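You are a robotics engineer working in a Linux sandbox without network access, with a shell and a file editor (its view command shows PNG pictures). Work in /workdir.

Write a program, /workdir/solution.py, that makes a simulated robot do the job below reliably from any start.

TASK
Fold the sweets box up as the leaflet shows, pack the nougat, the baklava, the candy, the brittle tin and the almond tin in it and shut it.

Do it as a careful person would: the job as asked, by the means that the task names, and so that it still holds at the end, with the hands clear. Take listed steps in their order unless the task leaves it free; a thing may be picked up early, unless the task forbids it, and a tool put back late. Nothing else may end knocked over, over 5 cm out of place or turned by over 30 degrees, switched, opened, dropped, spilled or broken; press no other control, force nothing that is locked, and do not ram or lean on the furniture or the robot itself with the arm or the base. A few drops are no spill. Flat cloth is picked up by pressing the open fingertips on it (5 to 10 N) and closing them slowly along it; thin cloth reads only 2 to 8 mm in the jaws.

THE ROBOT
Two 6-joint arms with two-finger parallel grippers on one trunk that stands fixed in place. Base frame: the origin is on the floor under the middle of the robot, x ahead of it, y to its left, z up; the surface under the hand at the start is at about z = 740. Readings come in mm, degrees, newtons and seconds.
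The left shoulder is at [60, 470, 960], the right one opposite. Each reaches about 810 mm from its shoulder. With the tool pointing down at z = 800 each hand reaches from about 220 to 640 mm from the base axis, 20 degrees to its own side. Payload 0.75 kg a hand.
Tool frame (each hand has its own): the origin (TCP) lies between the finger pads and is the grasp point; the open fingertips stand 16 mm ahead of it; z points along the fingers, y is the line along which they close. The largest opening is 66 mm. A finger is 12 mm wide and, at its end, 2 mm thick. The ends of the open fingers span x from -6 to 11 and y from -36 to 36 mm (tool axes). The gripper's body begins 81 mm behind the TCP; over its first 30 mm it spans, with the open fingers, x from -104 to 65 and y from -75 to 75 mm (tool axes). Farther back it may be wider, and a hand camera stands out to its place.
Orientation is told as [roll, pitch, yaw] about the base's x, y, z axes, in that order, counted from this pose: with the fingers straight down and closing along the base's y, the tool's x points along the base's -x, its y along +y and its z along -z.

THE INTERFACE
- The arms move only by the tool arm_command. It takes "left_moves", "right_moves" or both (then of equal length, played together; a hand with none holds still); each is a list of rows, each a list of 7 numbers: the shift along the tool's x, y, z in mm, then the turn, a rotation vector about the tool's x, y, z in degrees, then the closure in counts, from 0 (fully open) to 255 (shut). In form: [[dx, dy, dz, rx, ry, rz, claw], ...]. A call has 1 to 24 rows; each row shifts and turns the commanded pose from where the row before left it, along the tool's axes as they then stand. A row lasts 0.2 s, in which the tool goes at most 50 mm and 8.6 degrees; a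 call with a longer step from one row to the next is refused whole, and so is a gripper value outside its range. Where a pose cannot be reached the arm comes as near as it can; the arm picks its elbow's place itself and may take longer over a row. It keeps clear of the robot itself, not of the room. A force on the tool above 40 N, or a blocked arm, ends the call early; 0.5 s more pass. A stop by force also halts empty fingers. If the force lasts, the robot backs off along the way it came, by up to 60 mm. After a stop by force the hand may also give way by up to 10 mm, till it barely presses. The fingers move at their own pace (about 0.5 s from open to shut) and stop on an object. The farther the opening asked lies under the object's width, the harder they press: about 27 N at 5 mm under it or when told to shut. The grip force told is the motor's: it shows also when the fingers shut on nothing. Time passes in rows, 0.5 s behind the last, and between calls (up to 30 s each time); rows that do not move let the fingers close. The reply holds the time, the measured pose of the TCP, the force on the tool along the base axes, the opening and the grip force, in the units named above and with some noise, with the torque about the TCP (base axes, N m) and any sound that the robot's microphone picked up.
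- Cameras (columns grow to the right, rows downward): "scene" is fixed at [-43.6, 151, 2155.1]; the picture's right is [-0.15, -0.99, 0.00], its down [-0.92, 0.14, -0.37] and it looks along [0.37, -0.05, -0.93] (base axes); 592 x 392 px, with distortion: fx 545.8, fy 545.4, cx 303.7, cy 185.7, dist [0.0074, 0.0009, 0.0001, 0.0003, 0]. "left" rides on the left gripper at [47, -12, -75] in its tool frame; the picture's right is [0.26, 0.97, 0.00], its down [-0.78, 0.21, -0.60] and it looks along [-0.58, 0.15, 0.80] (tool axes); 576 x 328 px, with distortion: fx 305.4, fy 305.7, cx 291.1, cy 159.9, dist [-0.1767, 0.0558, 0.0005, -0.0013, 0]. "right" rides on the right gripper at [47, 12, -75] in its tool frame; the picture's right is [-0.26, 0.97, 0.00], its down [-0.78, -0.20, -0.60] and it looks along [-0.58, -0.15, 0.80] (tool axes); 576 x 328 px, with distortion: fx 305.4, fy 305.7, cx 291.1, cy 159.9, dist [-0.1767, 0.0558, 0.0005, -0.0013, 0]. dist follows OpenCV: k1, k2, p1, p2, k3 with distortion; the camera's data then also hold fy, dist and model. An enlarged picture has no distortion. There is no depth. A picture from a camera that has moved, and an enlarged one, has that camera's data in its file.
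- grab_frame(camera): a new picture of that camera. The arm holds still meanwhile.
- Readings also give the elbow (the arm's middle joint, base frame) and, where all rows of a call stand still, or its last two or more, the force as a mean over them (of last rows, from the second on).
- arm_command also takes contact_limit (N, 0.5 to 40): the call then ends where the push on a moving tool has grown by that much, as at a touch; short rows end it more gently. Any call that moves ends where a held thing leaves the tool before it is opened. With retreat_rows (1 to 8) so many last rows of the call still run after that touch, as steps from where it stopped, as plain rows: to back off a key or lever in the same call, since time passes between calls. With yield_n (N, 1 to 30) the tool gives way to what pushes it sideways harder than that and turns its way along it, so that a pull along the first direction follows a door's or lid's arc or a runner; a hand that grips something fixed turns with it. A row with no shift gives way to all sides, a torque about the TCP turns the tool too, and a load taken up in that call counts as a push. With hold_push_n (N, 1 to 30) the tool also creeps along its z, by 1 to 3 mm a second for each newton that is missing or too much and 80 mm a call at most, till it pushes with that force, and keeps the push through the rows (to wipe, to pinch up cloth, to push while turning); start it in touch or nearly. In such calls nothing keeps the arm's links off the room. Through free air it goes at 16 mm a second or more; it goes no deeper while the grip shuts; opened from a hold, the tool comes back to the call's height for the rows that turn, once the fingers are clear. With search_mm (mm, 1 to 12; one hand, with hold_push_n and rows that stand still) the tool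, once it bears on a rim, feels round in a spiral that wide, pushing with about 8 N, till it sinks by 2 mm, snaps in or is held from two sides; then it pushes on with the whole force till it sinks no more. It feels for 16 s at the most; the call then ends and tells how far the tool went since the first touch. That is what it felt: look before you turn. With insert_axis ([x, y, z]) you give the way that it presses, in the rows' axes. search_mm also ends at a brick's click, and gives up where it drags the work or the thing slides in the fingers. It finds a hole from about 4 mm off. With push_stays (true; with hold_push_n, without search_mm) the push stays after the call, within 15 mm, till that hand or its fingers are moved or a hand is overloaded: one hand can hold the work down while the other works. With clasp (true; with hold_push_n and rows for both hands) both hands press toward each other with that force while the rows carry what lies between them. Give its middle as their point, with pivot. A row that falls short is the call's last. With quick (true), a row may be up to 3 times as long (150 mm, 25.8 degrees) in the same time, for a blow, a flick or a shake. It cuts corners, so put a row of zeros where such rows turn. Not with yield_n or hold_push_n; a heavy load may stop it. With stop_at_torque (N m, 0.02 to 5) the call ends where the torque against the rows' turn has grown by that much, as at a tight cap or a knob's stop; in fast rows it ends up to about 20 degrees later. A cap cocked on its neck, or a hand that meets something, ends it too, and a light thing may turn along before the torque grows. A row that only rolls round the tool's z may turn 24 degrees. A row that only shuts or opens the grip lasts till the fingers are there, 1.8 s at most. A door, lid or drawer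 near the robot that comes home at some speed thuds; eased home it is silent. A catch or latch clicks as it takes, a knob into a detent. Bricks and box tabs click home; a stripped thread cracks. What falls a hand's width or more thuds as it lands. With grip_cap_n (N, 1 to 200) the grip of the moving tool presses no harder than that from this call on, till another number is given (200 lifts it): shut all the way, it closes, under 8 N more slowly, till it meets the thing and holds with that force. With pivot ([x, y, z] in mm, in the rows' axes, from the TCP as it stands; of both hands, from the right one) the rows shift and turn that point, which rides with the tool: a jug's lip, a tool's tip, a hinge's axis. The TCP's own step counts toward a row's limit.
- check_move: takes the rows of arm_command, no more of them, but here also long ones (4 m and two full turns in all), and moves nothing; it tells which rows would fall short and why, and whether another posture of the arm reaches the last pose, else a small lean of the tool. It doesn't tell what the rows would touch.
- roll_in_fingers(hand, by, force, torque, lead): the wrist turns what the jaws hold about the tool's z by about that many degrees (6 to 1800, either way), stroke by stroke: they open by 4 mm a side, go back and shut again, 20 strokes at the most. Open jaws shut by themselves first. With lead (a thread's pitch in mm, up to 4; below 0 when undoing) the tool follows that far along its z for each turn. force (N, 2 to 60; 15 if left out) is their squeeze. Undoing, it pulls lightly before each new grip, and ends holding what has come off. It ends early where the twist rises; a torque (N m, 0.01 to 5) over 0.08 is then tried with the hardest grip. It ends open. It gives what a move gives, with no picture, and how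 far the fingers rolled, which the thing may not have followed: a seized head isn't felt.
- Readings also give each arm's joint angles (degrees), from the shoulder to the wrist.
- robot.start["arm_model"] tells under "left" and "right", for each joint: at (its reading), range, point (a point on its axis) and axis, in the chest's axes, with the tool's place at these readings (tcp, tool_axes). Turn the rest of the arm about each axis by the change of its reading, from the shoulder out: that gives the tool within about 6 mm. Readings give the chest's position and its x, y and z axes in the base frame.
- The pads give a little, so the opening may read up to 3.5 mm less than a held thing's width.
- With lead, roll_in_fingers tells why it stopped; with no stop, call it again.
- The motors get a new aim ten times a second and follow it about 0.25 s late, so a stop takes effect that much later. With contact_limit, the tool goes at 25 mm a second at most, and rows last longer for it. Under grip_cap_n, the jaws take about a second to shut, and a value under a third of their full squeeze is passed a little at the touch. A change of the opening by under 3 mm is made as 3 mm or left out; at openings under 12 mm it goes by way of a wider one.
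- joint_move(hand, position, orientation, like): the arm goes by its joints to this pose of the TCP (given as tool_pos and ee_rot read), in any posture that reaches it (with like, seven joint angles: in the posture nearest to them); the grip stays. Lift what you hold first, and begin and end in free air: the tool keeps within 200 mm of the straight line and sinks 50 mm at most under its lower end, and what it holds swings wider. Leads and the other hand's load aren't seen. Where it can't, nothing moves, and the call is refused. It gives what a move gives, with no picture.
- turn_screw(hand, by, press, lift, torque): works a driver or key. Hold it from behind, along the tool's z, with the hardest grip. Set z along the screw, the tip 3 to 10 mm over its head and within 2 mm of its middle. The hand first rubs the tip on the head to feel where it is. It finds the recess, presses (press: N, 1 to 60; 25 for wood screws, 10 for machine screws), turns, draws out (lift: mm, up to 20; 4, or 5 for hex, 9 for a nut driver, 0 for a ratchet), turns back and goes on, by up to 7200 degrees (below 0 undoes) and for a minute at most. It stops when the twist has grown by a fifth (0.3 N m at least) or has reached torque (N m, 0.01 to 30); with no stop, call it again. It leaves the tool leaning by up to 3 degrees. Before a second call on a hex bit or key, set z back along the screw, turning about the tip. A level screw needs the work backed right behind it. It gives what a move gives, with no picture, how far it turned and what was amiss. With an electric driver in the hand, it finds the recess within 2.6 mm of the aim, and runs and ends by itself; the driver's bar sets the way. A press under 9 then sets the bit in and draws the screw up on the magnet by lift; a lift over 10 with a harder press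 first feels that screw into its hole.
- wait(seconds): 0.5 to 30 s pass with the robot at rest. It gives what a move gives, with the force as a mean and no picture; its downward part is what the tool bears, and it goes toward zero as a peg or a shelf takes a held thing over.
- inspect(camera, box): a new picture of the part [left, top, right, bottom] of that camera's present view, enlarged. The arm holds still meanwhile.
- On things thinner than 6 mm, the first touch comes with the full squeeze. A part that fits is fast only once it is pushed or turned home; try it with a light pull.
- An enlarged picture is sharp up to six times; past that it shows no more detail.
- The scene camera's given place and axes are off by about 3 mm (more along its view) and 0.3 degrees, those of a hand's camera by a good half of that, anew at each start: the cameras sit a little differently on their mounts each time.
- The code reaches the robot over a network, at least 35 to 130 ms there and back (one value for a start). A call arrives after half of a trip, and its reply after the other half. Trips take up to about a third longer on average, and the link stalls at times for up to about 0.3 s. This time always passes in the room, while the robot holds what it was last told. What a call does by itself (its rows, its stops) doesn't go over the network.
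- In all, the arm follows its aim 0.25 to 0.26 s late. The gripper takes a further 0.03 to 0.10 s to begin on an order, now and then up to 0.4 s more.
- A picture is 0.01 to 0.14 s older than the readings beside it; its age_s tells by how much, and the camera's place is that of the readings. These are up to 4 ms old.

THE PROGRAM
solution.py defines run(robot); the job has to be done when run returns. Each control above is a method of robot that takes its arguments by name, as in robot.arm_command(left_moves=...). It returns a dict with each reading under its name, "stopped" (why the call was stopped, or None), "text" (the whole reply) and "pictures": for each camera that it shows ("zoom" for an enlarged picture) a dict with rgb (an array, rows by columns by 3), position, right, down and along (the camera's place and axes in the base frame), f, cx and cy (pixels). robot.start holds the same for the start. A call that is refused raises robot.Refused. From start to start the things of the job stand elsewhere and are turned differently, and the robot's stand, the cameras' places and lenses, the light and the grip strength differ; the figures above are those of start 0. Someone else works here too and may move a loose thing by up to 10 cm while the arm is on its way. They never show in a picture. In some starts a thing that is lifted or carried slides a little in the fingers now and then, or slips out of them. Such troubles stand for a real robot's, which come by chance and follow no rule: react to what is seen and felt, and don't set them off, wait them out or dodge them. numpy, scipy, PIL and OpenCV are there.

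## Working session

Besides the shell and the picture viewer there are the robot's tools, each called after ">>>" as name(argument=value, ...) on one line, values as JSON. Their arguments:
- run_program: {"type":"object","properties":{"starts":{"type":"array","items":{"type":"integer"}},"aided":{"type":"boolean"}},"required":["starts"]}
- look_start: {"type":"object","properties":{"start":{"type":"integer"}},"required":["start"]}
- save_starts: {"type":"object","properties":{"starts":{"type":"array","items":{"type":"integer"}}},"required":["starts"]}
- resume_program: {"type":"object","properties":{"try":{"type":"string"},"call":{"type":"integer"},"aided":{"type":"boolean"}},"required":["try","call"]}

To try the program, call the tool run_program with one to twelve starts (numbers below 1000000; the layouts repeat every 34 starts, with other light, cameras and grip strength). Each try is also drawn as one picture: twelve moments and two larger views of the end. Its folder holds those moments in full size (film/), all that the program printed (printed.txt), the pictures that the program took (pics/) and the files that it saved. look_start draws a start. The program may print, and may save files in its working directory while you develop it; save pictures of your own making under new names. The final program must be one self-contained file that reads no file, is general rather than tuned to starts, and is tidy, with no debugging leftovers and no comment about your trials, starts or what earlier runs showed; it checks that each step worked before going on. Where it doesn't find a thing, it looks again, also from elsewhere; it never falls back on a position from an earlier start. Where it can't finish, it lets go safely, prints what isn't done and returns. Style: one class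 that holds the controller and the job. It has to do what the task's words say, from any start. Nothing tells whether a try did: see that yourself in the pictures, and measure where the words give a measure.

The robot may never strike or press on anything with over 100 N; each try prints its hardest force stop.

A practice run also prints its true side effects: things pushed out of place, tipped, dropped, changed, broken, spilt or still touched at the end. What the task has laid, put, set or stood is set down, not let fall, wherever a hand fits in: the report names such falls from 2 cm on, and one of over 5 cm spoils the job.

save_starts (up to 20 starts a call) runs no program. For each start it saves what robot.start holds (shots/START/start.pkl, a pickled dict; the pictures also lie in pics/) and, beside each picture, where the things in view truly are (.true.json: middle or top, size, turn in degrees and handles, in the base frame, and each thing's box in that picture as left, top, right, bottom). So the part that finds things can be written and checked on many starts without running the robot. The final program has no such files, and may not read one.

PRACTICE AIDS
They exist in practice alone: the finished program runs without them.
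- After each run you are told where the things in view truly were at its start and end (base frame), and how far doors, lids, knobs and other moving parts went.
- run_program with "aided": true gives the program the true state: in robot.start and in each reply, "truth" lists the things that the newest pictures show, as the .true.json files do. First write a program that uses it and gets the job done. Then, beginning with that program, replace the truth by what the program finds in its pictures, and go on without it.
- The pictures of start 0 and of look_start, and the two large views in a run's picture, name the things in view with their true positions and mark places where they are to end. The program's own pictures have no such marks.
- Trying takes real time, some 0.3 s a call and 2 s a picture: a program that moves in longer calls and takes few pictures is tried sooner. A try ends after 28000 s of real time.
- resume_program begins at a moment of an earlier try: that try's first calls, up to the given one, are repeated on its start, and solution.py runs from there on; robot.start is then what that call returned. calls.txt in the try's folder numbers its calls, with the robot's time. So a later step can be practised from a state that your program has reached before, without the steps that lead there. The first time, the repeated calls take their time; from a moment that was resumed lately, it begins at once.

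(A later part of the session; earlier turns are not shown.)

```bash
cd /workdir && ls && cat dev/head.py
```

```text
dev
last.sh
mk.sh
pics
runs
shots
solution.py
start0
"""Fold a mailer box from its flat blank, pack five sweets in it and shut it.

Lengths are in mm, angles in degrees, forces in N.  The box frame has its origin
on the table under the middle of the floor panel, with y toward the lid.
"""
from collections import namedtuple
from functools import partial
from itertools import product

import cv2
import numpy as np
from scipy.ndimage import map_coordinates
from scipy.optimize import least_squares
from scipy.spatial.transform import Rotation

HANDS = ("left", "right")
SIDE = {"left": 1, "right": -1}
OTHER = {"left": "right", "right": "left"}
TABLE = 740.0
CARD = 3.0
UP = np.array([0.0, 0.0, 1.0])

# The arms: links, joint senses and limits, servo stiffness, sag and friction.
SHOULDER = {h: np.array([60.0, 470.0 * SIDE[h], 960.0]) for h in HANDS}
SENSE = {"left": np.array([-1.0, 1, 1, -1, 1, -1]), "right": np.ones(6)}
UPPER_ARM, FOREARM, WRIST = np.array([59.55, 0.0, 300.0]), 300.0, 199.7
FLANGE = np.array([[0.0, 0, 1], [0, 1, 0], [-1, 0, 0]])
DOWN = np.diag([-1.0, 1.0, -1.0])
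JOINT_LOW = np.array([-170.0, -100, 14, -165, 10, -170])
JOINT_HIGH = np.array([170.0, 68, 170, 165, 122, 170])
SERVO = np.radians([80.0, 250, 210, 55, 110, 35])
SAG = np.array([0.0, 0.21, 0.07, 1.5, 1.5, 4.0])
PLAY = np.array([0.28, 0.70, 0.52, 0.05, 0.10, 0.30])
TIP = np.array([3.0, 0.0, 16.0])
OPEN = 66.0
BITE = 13.0

# A hand as balls (x, y, distance behind the fingertips, radius); a finger's y counts from its inner face.
FINGER = np.array([(k * x, y, h, r) for x, y, h, r in (
    (2.5, 1.7, 3, 2.3), (4.5, 3.3, 10, 3), (6.5, 5.6, 20, 4), (8.5, 8.4, 32, 5.5), (11.5, 11.6, 46, 7.3),
    (14.5, 15.3, 62, 9.5), (13, 16.5, 78, 12)) for k in (1, -1)])
BODY = np.array([(x, y, 101, 15) for x in (-9, 14) for y in range(-63, 64, 21)] + [
    (50, 12, 95, 16), (30, 12, 100, 12), (-97, 0, 131, 33), (-60, 0, 127, 30), (-9, 0, 131, 32),
    (0, 0, 175, 44), (0, 0, 216, 46)], float)

# The blank: for each panel its parent, a point and the axis of its crease, and its outline.
PANELS = {
    "floor": (None, None, None, [(84, -84), (84, 84), (-84, 84), (-84, -84)]),
    "front": ("floor", (0, -84), (-1, 0), [(85, -134), (85, -84), (-85, -84), (-85, -134)]),
    "rim": ("front", (0, -134), (-1, 0), [(81, -141), (81, -134), (-81, -134), (-81, -141)]),
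    "inner": ("rim", (0, -141), (-1, 0), [
        (-78.2, -189.8), (-64, -189.8), (-61.8, -193), (-30.8, -193), (-28.3, -189.8), (28.3, -189.8),
        (30.8, -193), (61.8, -193), (64, -189.8), (78.2, -189.8), (80.7, -141), (-80.7, -141)]),
    "back": ("floor", (0, 84), (1, 0), [(84, 84), (84, 134.3), (-84, 134.3), (-84, 84)]),
    "lid": ("back", (0, 134.3), (1, 0), [(80.3, 134.3), (80.3, 292.5), (-80.3, 292.5), (-80.3, 134.3)]),
    "flap": ("lid", (0, 292.5), (1, 0), [(74.7, 292.5), (63, 334.2), (-63, 334.2), (-74.7, 292.5)]),
}
for _s in (1, -1):
    for _name, _parent, _point, _axis, _outline in (
            ("side", "floor", (84, 0), (0, -_s), [(84, -81.6), (134, -81.6), (134, 81.6), (84, 81.6)]),
            ("front ear", ("side", _s), (0, -81), (-1, 0),
             [(87.5, -141.3), (122, -141.3), (131.8, -121.5), (131.8, -81.6), (87.5, -81.6)]),
            ("back ear", ("side", _s), (0, 81), (1, 0),
             [(87.5, 81.6), (131.8, 81.6), (131.8, 117.5), (122, 138), (87.5, 138)]),
            ("wing", "lid", (79.5, 0), (0, -_s), [
                (80.3, 141), (87.6, 142.3), (96.6, 148.3), (103.5, 156), (113.2, 170.3), (121.3, 187),
                (121.3, 269.5), (80.3, 286)])):
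        PANELS[_name, _s] = (_parent, (_point[0] * _s, _point[1]), _axis, [(x * _s, y) for x, y in _outline][::_s])


Step = namedtuple("Step", "pose opening force finger folds")


class Failed(Exception):
    """A step of the job could not be done."""


def turn(axis, angle):
    """Rotation about the x, y or z axis (0, 1, 2)."""
    c, s = np.cos(np.radians(angle)), np.sin(np.radians(angle))
    i, j = (axis + 1) % 3, (axis + 2) % 3
    R = np.eye(3)
    R[i, i], R[i, j], R[j, i], R[j, j] = c, -s, s, c
    return R


def spin(vector):
    return cv2.Rodrigues(np.radians(np.asarray(vector, float)))[0]


def spin_of(R):
    return Rotation.from_matrix(R).as_rotvec(degrees=True)


def frame(R=None, p=(0, 0, 0)):
    M = np.eye(4)
    M[:3, :3], M[:3, 3] = np.eye(3) if R is None else R, p
    return M


def inverse(M):
    return frame(M[:3, :3].T, -M[:3, :3].T @ M[:3, 3])


def carry(M, points):
    return np.asarray(points, float) @ M[:3, :3].T + M[:3, 3]


def blend(A, B, t):
    R = A[:3, :3] @ spin(t * spin_of(A[:3, :3].T @ B[:3, :3]))
    return frame(R, A[:3, 3] + t * (B[:3, 3] - A[:3, 3]))


def unit(v):
    return np.asarray(v, float) / np.linalg.norm(v)


def wrap(angle):
    return (angle + 180) % 360 - 180


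def lean(heading, tilt, roll=0.0):
    """Fingers leaning by tilt from straight down toward heading, rolled about themselves."""
    return turn(2, heading) @ turn(1, -tilt) @ DOWN @ turn(2, roll)


def axes(z, y):
    """Orientation whose fingers point along z and close as nearly along y as they can."""
    z = unit(z)
    y = unit(y - z * np.dot(y, z))
    return np.c_[np.cross(y, z), y, z]


def sin(angle):
    return np.sin(np.radians(angle))


def cos(angle):
    return np.cos(np.radians(angle))


def arm_chain(hand, q):
    """Pose of the TCP, and each joint's axis and a point on it."""
    q = q * SENSE[hand]
    R1 = turn(2, q[0])
    R2 = R1 @ turn(1, q[1])
    R3 = R2 @ turn(1, q[2] - 90)
    R5 = R3 @ turn(0, q[3]) @ turn(1, q[4])
    elbow = SHOULDER[hand] + R2 @ UPPER_ARM
    wrist = elbow + FOREARM * R3[:, 0]
    axes = np.array([UP, R1[:, 1], R1[:, 1], R3[:, 0], R5[:, 1], R5[:, 0]]) * SENSE[hand][:, None]
    points = np.array([SHOULDER[hand], SHOULDER[hand], elbow, wrist, wrist, wrist])
    return frame(R5 @ turn(0, q[5]) @ FLANGE, wrist + WRIST * R5[:, 0]), axes, points


def arm_angles(hand, M):
    """Joint angles that put the TCP at M; out of reach, the elbow comes out straight."""
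    R = M[:3, :3] @ FLANGE.T
    w = M[:3, 3] - WRIST * R[:, 0] - SHOULDER[hand]
    upper, d = np.linalg.norm(UPPER_ARM), np.linalg.norm(w)
    crook = np.arctan2(UPPER_ARM[0], UPPER_ARM[2])
    at_shoulder = np.arccos(np.clip((upper ** 2 + d ** 2 - FOREARM ** 2) / (2 * upper * d), -1, 1))
    at_elbow = np.arccos(np.clip((upper ** 2 + FOREARM ** 2 - d ** 2) / (2 * upper * FOREARM), -1, 1))
    q = np.degrees([np.arctan2(w[1], w[0]), np.arccos(w[2] / d) - at_shoulder - crook, np.pi - at_elbow + crook])
    W = (turn(2, q[0]) @ turn(1, q[1] + q[2] - 90)).T @ R
    wrist = [np.arctan2(W[1, 0], -W[2, 0]), np.arccos(np.clip(W[0, 0], -1, 1)), np.arctan2(W[0, 1], W[0, 2])]
    return np.r_[q, np.degrees(wrist)] * SENSE[hand]


def joint_loads(hand, q, force):
    """Torques (N m) at the joints from the arm's weight, and from a force (x, y, z[, aside]) at the fingertips."""
    M, axes, points = arm_chain(hand, q)
    shoulder, elbow, wrist = points[1:4]
    masses = ((0.8, 0.6 * elbow + 0.4 * shoulder, 2), (0.32, 0.65 * elbow + 0.35 * wrist, 3),
              (0.41, 0.15 * elbow + 0.85 * wrist, 4), (0.12, wrist + 45 * M[:3, 2], 5),
              (0.45, carry(M, (-8, 0, -95)), 6))
    weight = np.zeros(6)
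    for mass, at, joints in masses:
        weight[:joints] += (np.cross(at - points, -9.81e-3 * mass * UP) * axes).sum(1)[:joints]
    at = carry(M, TIP + (0, sum(force[3:]), 0))
    return weight, (np.cross(at - points, force[:3]) * axes).sum(1) / 1000


def hand_balls(hand, M, opening):
    """Balls (centre, radius, distance behind the fingertips) that cover a hand at M and its forearm."""
    finger = FINGER + (0, opening / 2, 0, 0)
    balls = np.r_[finger, finger * (1, -1, 1, 1), BODY * (1, -SIDE[hand], 1, 1)]
    elbow, wrist = arm_chain(hand, arm_angles(hand, M @ frame(p=-TIP)))[2][2:4]
    arm = np.c_[np.linspace(wrist, elbow, 7)[1:], np.full((6, 2), (36, 300))]
    return np.r_[np.c_[carry(M, balls[:, :3] * (1, 1, -1)), balls[:, 3], balls[:, 2]], arm]


def room_between(a, b):
    """Least gap between two sets of balls; near the fingertips a gap counts for more."""
    gap = np.linalg.norm(a[:, None, :3] - b[:, :3], axis=2) - a[:, 3:4] - b[:, 3]
    return (gap * np.maximum(1, 70 / (np.maximum(a[:, 4:], b[:, 4]) + 20))).min()


def panel_frames(folds):
    """For each panel, the map from the flat blank to the box frame."""
    frames = {}
    for name, (parent, point, axis, _) in PANELS.items():
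        if parent is None:
            frames[name] = np.eye(4)
        else:
            R, p = spin(np.r_[axis, 0] * folds.get(name, 0.0)), np.r_[point, CARD / 2]
            frames[name] = frames[parent] @ frame(R, p - R @ p)
    return frames


def cut_edges(spacing):
    """Points along the blank's outer cut edges, as (panel, point, outward normal)."""
    shapes = [np.float32(panel[3]) for panel in PANELS.values()]
    found = []
    for name, shape in zip(PANELS, shapes):
        for a, b in zip(shape, np.roll(shape, -1, 0)):
            length = np.linalg.norm(b - a)
            along, count = (b - a) / length, max(1, int(length / spacing))
            normal = np.array([along[1], -along[0]], float)
            for s in 2 + (np.arange(count) + 0.5) / count * (length - 4) if length > 8 else ():
                p = a + along * s
                if all(cv2.pointPolygonTest(other, tuple(p + 6 * normal), True) < -2 for other in shapes):
                    found.append((name, np.r_[p, CARD], np.r_[normal, 0]))
    return found


def project(picture, camera, points):
    """Pixels of points seen from the camera pose, and whether they fall inside the picture."""
    X = (np.asarray(points, float) - camera[:3, 3]) @ camera[:3, :3]
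    depth = np.maximum(X[..., 2], 1e-3)
    x, y = X[..., 0] / depth, X[..., 1] / depth
    r2 = np.minimum(x * x + y * y, 4)
    k1, k2, p1, p2, k3 = picture.get("dist", np.zeros(5))
    gain = 1 + r2 * (k1 + r2 * (k2 + r2 * k3))
    u = (x * gain + 2 * p1 * x * y + p2 * (r2 + 2 * x * x)) * picture["f"] + picture["cx"]
    v = (y * gain + 2 * p2 * x * y + p1 * (r2 + 2 * y * y)) * picture.get("fy", picture["f"]) + picture["cy"]
    rows, columns = picture["rgb"].shape[:2]
    return np.stack([u, v], -1), (X[..., 2] > 20) & (u > 2) & (u < columns - 3) & (v > 2) & (v < rows - 3)


def sample(image, pixels):
    return map_coordinates(image, [pixels[..., 1], pixels[..., 0]], order=1, mode="nearest")


def given_camera(picture):
    U, _, V = np.linalg.svd(np.c_[picture["right"], picture["down"], picture["along"]])
    return frame(U @ V, picture["position"])
```

```bash
cd /workdir && cat dev/ctl.py
```

```text
class BoxFolder:
    """The controller of both arms and the job that it does."""

    def __init__(self, robot):
        self.robot = robot
        self.reply = robot.start
        self.command = {h: self.read_pose(h) for h in HANDS}
        self.claw = {h: 0 for h in HANDS}
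        self.mount = {h: inverse(self.read_pose(h)) @ given_camera(robot.start["pictures"][h]) for h in HANDS}
        self.errors = {"left": np.zeros(18), "right": np.zeros(18), "scene": np.zeros(6)}
        self.bias = {h: np.zeros(6) for h in HANDS}
        self.goal = {h: self.pose(h) for h in HANDS}
        self.push = {h: np.zeros(3) for h in HANDS}
        self.place = np.zeros(3)
        self.folds = {}
        self.edges = cut_edges(5)

    # ------------------------------------------------------------------ the arms

    def call(self, control, **arguments):
        reply = getattr(self.robot, control)(**arguments)
        if "left_tool_pos" in reply:
            self.reply = reply
        return reply

    def read_pose(self, hand):
        R = Rotation.from_euler("xyz", self.reply[hand + "_ee_rot"], degrees=True).as_matrix()
        return frame(R @ DOWN, self.reply[hand + "_tool_pos"])

    def motors(self, hand):
        return arm_angles(hand, self.read_pose(hand))

    def stand(self, hand, errors):
        """How the arm's foot truly stands against its drawing."""
        R = spin(errors[9:12])
        return frame(R, SHOULDER[hand] - R @ SHOULDER[hand] + errors[6:9])

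    def tcp_at(self, hand, q, errors):
        return self.stand(hand, errors) @ arm_chain(hand, q + errors[:6])[0]

    def pose(self, hand):
        """True pose of the point between the fingertips."""
        return self.tcp_at(hand, self.motors(hand), self.errors[hand]) @ frame(p=TIP)

    def solve(self, hand, M):
        """Motor angles that truly put the point between the fingertips at M."""
        errors = self.errors[hand]
        return arm_angles(hand, inverse(self.stand(hand, errors)) @ M @ frame(p=-TIP)) - errors[:6]

    def margin(self, hand, M):
        """Degrees that the nearest joint has left to its limit at M."""
        q = self.solve(hand, M)
        return min((q - JOINT_LOW).min(), (JOINT_HIGH - q).min())

    def aim_for(self, hand, q, sense, force):
        """Commanded pose under which the soft joints come to q while the fingertips push with force."""
        weight, load = joint_loads(hand, q, force)
        return arm_chain(hand, q - SAG * weight + PLAY * sense + load / SERVO + self.bias[hand])[0]

    def rows_along(self, hand, path):
        """Rows for a path of (true pose, opening, force), with sag and friction made up for."""
        command, rows = self.command[hand], []
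        q_before = self.solve(hand, self.goal[hand]) if np.any(path[0][2]) else self.motors(hand)
        sense = np.zeros(6)
        for M, opening, force in path:
            q = self.solve(hand, M)
            step = q - q_before
            if (q < JOINT_LOW - 4).any() or (q > JOINT_HIGH + 2).any() or abs(step).max() > 90:
                raise Failed(f"the {hand} hand cannot reach where it has to go {q} {q_before}")
            sense = np.where(abs(step) > 1e-6, np.clip(step / 0.05, -1, 1), sense)
            target = self.aim_for(hand, q, sense, force)
            D = inverse(command) @ target
            shift, rotation = D[:3, 3], spin_of(D[:3, :3])
            part = min(1.0, 49.5 / (np.linalg.norm(shift) + 1e-9), 8.55 / (np.linalg.norm(rotation) + 1e-9))
            rows.append([*(part * shift).tolist(), *(part * rotation).tolist(), round(255 * (1 - opening / OPEN))])
            command, q_before = command @ frame(spin(part * rotation), part * shift), q
        return rows

    def follow(self, grip=None, **paths):
        """Play the hands' paths together."""
        length = max(map(len, paths.values()))
        rows = {h: self.rows_along(h, path + path[-1:] * (length - len(path))) for h, path in paths.items()}
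        for h, path in paths.items():
            self.goal[h], self.claw[h], self.push[h] = path[-1][0], rows[h][-1][6], path[-1][2]
        for first in range(0, length, 24):
            reply = self.call("arm_command", **{h + "_moves": rows[h][first:first + 24] for h in rows},
                              **({"grip_cap_n": grip} if grip else {}))
            if reply["stopped"] or "out of reach" in reply["text"]:
                print("stopped:", reply["stopped"] or [line for line in reply["text"].split("\n") if "reach" in line])
                for h in rows:
                    self.command[h] = self.aim_for(h, self.motors(h), np.zeros(6), (0, 0, 0))
                    self.goal[h], self.push[h] = self.pose(h), np.zeros(3)
                return False
            for h in rows:
                for row in rows[h][first:first + 24]:
                    self.command[h] = self.command[h] @ frame(spin(row[3:6]), row[:3])
        return True

    def opening(self, hand):
        return OPEN * (1 - self.claw[hand] / 255)

    def line(self, hand, poses, step=20.0, opening=None, force=(0, 0, 0), start=None):
        """A path through the poses in straight pieces, in rows of at most step mm."""
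        path, A = [], self.goal[hand] if start is None else start
        opening = self.opening(hand) if opening is None else opening
        for B in poses:
            D = inverse(A) @ B
            count = int(max(np.linalg.norm(D[:3, 3]) / step, np.linalg.norm(spin_of(D[:3, :3])) / min(7, step))) + 1
            path += [(blend(A, B, (i + 1) / count), opening, force) for i in range(count)]
            A = B
        return path

    def move(self, hand, *poses, rest=0, grip=None, **how):
        path = self.line(hand, poses or [self.goal[hand]], **how)
        return self.follow(grip, **{hand: path + path[-1:] * rest})

    def settle(self, hand, within=1.0, tries=3):
        """Work off what friction has left of the error, in free air."""
        for _ in range(tries):
            if np.linalg.norm(self.pose(hand)[:3, 3] - self.goal[hand][:3, 3]) < within:
                return
            miss = self.solve(hand, self.goal[hand]) - self.motors(hand)
            self.follow(**{hand: [(self.goal[hand], self.opening(hand), (0, 0, 0))]})
            left = self.solve(hand, self.goal[hand]) - self.motors(hand)
            self.bias[hand] += np.clip(0.7 * left, -0.3, 0.3) * (abs(miss) > 0.03)

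    def swing(self, hand, M, opening=None, floor=TABLE + 110):
        """A path to M by the joints, with the fingertips over floor except at its two ends."""
        A, path = self.goal[hand], []
        ends = [frame(p=UP * max(0, floor - X[2, 3])) @ X for X in (A, M)]
        q0, q1 = (self.solve(hand, X) for X in ends)
        poses = []
        for t in np.linspace(0, 1, 61):
            X = self.tcp_at(hand, q0 + t * (q1 - q0), self.errors[hand]) @ frame(p=TIP)
            poses.append(frame(p=UP * max(0, floor - X[2, 3])) @ X)
        poses = [A] + poses + [M]
        steps = [inverse(X) @ Y for X, Y in zip(poses, poses[1:])]
        cost = np.r_[0, np.cumsum([1e-6 + max(np.linalg.norm(D[:3, 3]) / 36, np.linalg.norm(spin_of(D[:3, :3])) / 7.5)
                                   for D in steps])]
        for s in np.linspace(0, cost[-1], int(cost[-1]) + 2)[1:]:
            i = min(np.searchsorted(cost, s) - 1, len(steps) - 1)
            X = blend(poses[i], poses[i + 1], (s - cost[i]) / (cost[i + 1] - cost[i]))
            path.append((X, self.opening(hand) if opening is None else opening, (0, 0, 0)))
        return path

    def travel(self, hand, M, **how):
        return self.follow(**{hand: self.swing(hand, M, **how)})

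    def home(self, hand):
        return frame(lean(-35 * SIDE[hand], 0), (340, 290 * SIDE[hand], 930))

    def anchor(self, hand):
        """Make the commanded pose known by a move to a pose given outright."""
        M = self.read_pose(hand)
        M = frame(M[:3, :3], M[:3, 3] + 10 * UP)
        angles = Rotation.from_matrix(M[:3, :3] @ DOWN).as_euler("xyz", degrees=True)
        self.call("joint_move", hand=hand, position=M[:3, 3].tolist(), orientation=angles.tolist(),
                  like=self.reply[hand + "_joint angles"])
        self.command[hand], self.goal[hand] = M, self.pose(hand)

    # ------------------------------------------------------------------ the cameras

    def view_of(self, name, picture):
        """A picture with the motor angles under which it was taken."""
        view = dict(picture, name=name, rgb=np.asarray(picture["rgb"]), given=given_camera(picture))
        if name in HANDS:
            view["q"] = arm_angles(name, view["given"] @ inverse(self.mount[name]))
        colour = cv2.GaussianBlur(view["rgb"].astype(np.float32), (0, 0), 0.7)
        view["red"], view["blue"] = colour[..., 0], colour[..., 2]
        return view

    def look(self, name, box=None):
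        if box is None:
            return self.view_of(name, self.call("grab_frame", camera=name)["pictures"][name])
        return self.view_of(name, self.call("inspect", camera=name, box=box)["pictures"]["zoom"])

    def camera(self, view, errors=None):
        """True pose of the camera of a view."""
        name = view["name"]
        errors = self.errors[name] if errors is None else errors
        seat = view["given"] if name == "scene" else self.tcp_at(name, view["q"], errors) @ self.mount[name]
        return seat @ frame(spin(errors[-3:]), errors[-6:-3])

    def box(self, place=None):
        x, y, yaw = self.place if place is None else place
        return frame(turn(2, yaw), (x, y, TABLE))

    @staticmethod
    def card_and_table(view):
        """How much each pixel looks like pale card, and like the brown table."""
        ratio = view["blue"] / (view["red"] + 1)
        return (np.clip((ratio - 0.58) * 8, 0, 1) * np.clip((view["red"] - 60) / 40, 0, 1),
                np.clip((0.68 - ratio) * 8, 0, 1) * np.clip((view["red"] - 30) / 25, 0, 1))

    def flat_edges(self, place=None):
        B = self.box(place)
        return carry(B, [e[1] for e in self.edges]), np.array([e[2] for e in self.edges]) @ B[:3, :3].T

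    def find_rim(self, view, camera, points, normals, reach):
        """Where card meets table near the projected points: which were found, their pixels and normals."""
        pixels, seen = project(view, camera, points)
        tangent = project(view, camera, points + np.cross(normals, UP))[0] - pixels
        across = tangent[:, ::-1] * [-1, 1] / (np.linalg.norm(tangent, axis=1, keepdims=True) + 1e-9)
        across *= np.sign((across * (project(view, camera, points + normals)[0] - pixels)).sum(1))[:, None]
        offsets = np.arange(-reach - 3, reach + 3.1, 0.5)
        line = pixels[:, None] + offsets[:, None] * across[:, None]
        blue, red = sample(view["blue"], line), sample(view["red"], line)
        drop = blue[:, 4:-8] - blue[:, 8:-4]
        likely = (red[:, 12:] > 35) & (blue[:, 12:] < 0.72 * red[:, 12:]) & (blue[:, :-12] > 0.66 * red[:, :-12])
        i, k = np.arange(len(points)), (drop * likely)[:, 1:-1].argmax(1) + 1
        a, b, c = drop[i, k - 1], drop[i, k], drop[i, k + 1]
        offset = offsets[6:-6][k] + 0.5 * np.clip(0.5 * (a - c) / np.minimum(a - 2 * b + c, -1e-3), -1, 1)
        found = seen & likely[i, k] & (b > 0.15 * blue[i, k])
        return found, (pixels + offset[:, None] * across)[found], across[found]

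    def match_blank(self, view, spread):
        """Pixels of the flat blank's rim in a view whose camera may be turned by up to spread degrees."""
        points, normals = self.flat_edges()
        camera = self.camera(view)
        card, table = (cv2.GaussianBlur(m, (0, 0), 2) for m in self.card_and_table(view))
        pivot, grid = camera @ frame(p=(0, 0, 60)), np.linspace(-spread, spread, 2 * int(spread) + 1)

        def score(C):
            (inner, seen), (outer, _) = project(view, C, points - 4 * normals), project(view, C, points + 4 * normals)
            return (sample(card, inner) * sample(table, outer) * seen).sum()

        camera = max((pivot @ frame(spin((a, b, c))) @ inverse(pivot) @ camera
                      for a in grid for b in grid for c in grid[::2]), key=score)
        for reach in (12, 8, 5, 3, 3):
            found, pixels, across = self.find_rim(view, camera, points, normals, reach)
            if found.sum() < 25:
                return None

            def misfit(x):
                at = project(view, camera @ frame(spin(x[3:]), x[:3]), points[found])[0]
                return np.r_[((at - pixels) * across).sum(1), x[:3] / 30, x[3:] / 5]

            fit = least_squares(misfit, np.zeros(6), loss="cauchy", f_scale=reach / 6)
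            camera = camera @ frame(spin(fit.x[3:]), fit.x[:3])
        close = abs(fit.fun[:-6]) < 1.2
        if close.sum() < max(25, 0.6 * len(close)):
            return None
        return view, np.flatnonzero(found)[close], pixels[close], across[close]

    def adjust(self, matches):
        """Fit the blank's place and the errors of arms and cameras to all matched views."""
        arm = np.r_[1.0, 0.7, 0.7, 3, 1, 2.5, 3, 3, 3, 0.5, 0.5, 0.2, 1, 1, 2.5, 0.2, 0.2, 0.2]
        scale = np.r_[arm, arm, 3, 3, 5, 0.3, 0.3, 0.3, 300, 300, 300]
        place, rim = self.place.copy(), np.array([e[1] for e in self.edges])

        def unpack(x):
            x = x * scale
            return {"left": x[:18], "right": x[18:36], "scene": x[36:42]}, place + x[42:]

        def misfit(x):
            errors, at = unpack(x)
            parts = [x]
            for view, index, pixels, across in matches:
                seen = project(view, self.camera(view, errors[view["name"]]), carry(self.box(at), rim[index]))[0]
                parts.append(((seen - pixels) * across).sum(1) / 1.5)
            return np.concatenate(parts)

        start = np.r_[self.errors["left"], self.errors["right"], self.errors["scene"], 0, 0, 0] / scale
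        fit = least_squares(misfit, start, x_scale="jac", max_nfev=15)
        self.errors, self.place = unpack(fit.x)
        return 1.5 * np.sqrt(np.mean(fit.fun[len(start):] ** 2))

    def search_blank(self, views):
        """The blank's place from views of the table: the best match of its rim and its face."""
        cell = 4.0
        xs, ys = np.arange(-150, 1000, cell), np.arange(-600, 600, cell)
        ground = np.stack([*np.meshgrid(xs, ys, indexing="ij"), np.full((len(xs), len(ys)), TABLE + CARD)], -1)
        card, table = np.zeros((2,) + ground.shape[:2], np.float32)
        for view in views:
            pixels, seen = project(view, self.camera(view), ground)
            weight = seen * (1.0 if view["name"] == "scene" else 0.35)
            for total, mask in zip((card, table), self.card_and_table(view)):
                total += sample(mask, pixels) * weight
        rim = np.array([e[1][:2] + 8 * e[2][:2] for e in self.edges])
        best, half = (-np.inf, None), 90
        for yaw in range(-180, 180, 3):
            R = turn(2, yaw)[:2, :2]
            face, ring = np.zeros((2, 2 * half + 1, 2 * half + 1), np.float32)
            for panel in PANELS.values():
                cv2.fillPoly(face, [np.int32(np.round(np.array(panel[3]) @ R.T / cell + half))[:, ::-1]], 1.0)
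            for i, j in np.int32(np.round(rim @ R.T / cell + half)):
                cv2.circle(ring, (int(j), int(i)), 2, 1.0, -1)
            ring *= 1 - face
            score = (cv2.matchTemplate(card - 1.5 * table, face / face.sum(), cv2.TM_CCORR)
                     + cv2.matchTemplate(table - 0.5 * card, ring / ring.sum(), cv2.TM_CCORR))
            i, j = np.unravel_index(score.argmax(), score.shape)
            best = max(best, (score[i, j], (xs[i + half], ys[j + half], yaw)))
        return np.array(best[1], float), best[0]

    def viewpoint(self, hand, target, distance, R):
        """Pose of the fingertips with orientation R from which the camera faces target."""
        mount = self.mount[hand]
        at = target - R @ mount[:3, :3] @ unit((0, -0.1, 1)) * distance
        return frame(R, at - R @ (mount[:3, 3] - TIP))

    def survey_poses(self, hand, count=6):
        """Poses that see much of the blank's rim and differ widely in every joint."""
        points, _ = self.flat_edges()
        picture = self.robot.start["pictures"][hand]
        free = cv2.erode(np.uint8(self.finger_mask(hand) == 0), np.ones((9, 9), np.uint8)).astype(np.float32)
        random, options = np.random.default_rng(0), []
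        for _ in range(1500):
            R = lean(-60 * SIDE[hand] + random.uniform(-90, 90), random.uniform(0, 35), random.uniform(-180, 180))
            target = carry(self.box(), (random.uniform(-100, 100), random.uniform(-150, 280), 0))
            M = self.viewpoint(hand, target, random.uniform(220, 340), R)
            x, y, z = M[:3, 3]
            if z < TABLE + 75 or not 290 < x < 500 or y * SIDE[hand] < -60 or self.margin(hand, M) < 12:
                continue
            pixels, seen = project(picture, M @ frame(p=-TIP) @ self.mount[hand], points)
            options.append(((sample(free, pixels) * seen).sum(), self.solve(hand, M), M))
        options = sorted(options, key=lambda o: -o[0])[:max(count, len(options) // 2)]
        chosen, scale = options[:1], np.array([15, 12, 20, 20, 20, 110])
        while len(chosen) < min(count, len(options)):
            chosen.append(max(options, key=lambda o: o[0] * min(np.linalg.norm((o[1] - c[1]) / scale) for c in chosen)))
        return [c[2] for c in sorted(chosen, key=lambda c: -c[1][5])]

    def finger_mask(self, hand):
        """Where the open fingers stand in a hand's picture."""
        return np.uint8(np.asarray(self.robot.start["pictures"][hand]["rgb"]).max(2) < 70)

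    def calibrate(self):
        """Find the blank, then learn from views of it how arms and cameras truly stand."""
        views = [self.view_of(name, picture) for name, picture in self.robot.start["pictures"].items()]
        for hand in HANDS:
            self.anchor(hand)
        self.follow(**{h: self.swing(h, self.home(h)) for h in HANDS})
        views.append(self.look("scene"))
        self.place, score = self.search_blank(views)
        print("blank", self.place, score)
        matches = [m for m in [self.match_blank(views[-1], 0)] if m]
        if matches:
            self.adjust(matches)
        for hand in HANDS:
            for M in self.survey_poses(hand):
                path = self.swing(hand, M, floor=TABLE + 75)
                self.follow(**{hand: path + path[-1:] * 2})
                known = sum(m[0]["name"] == hand for m in matches)
                match = self.match_blank(self.look(hand), 6 if known < 2 else 2)
                if match:
                    matches.append(match)
                    print(hand, len(match[1]), self.adjust(matches), self.place)
            self.travel(hand, self.home(hand))
```

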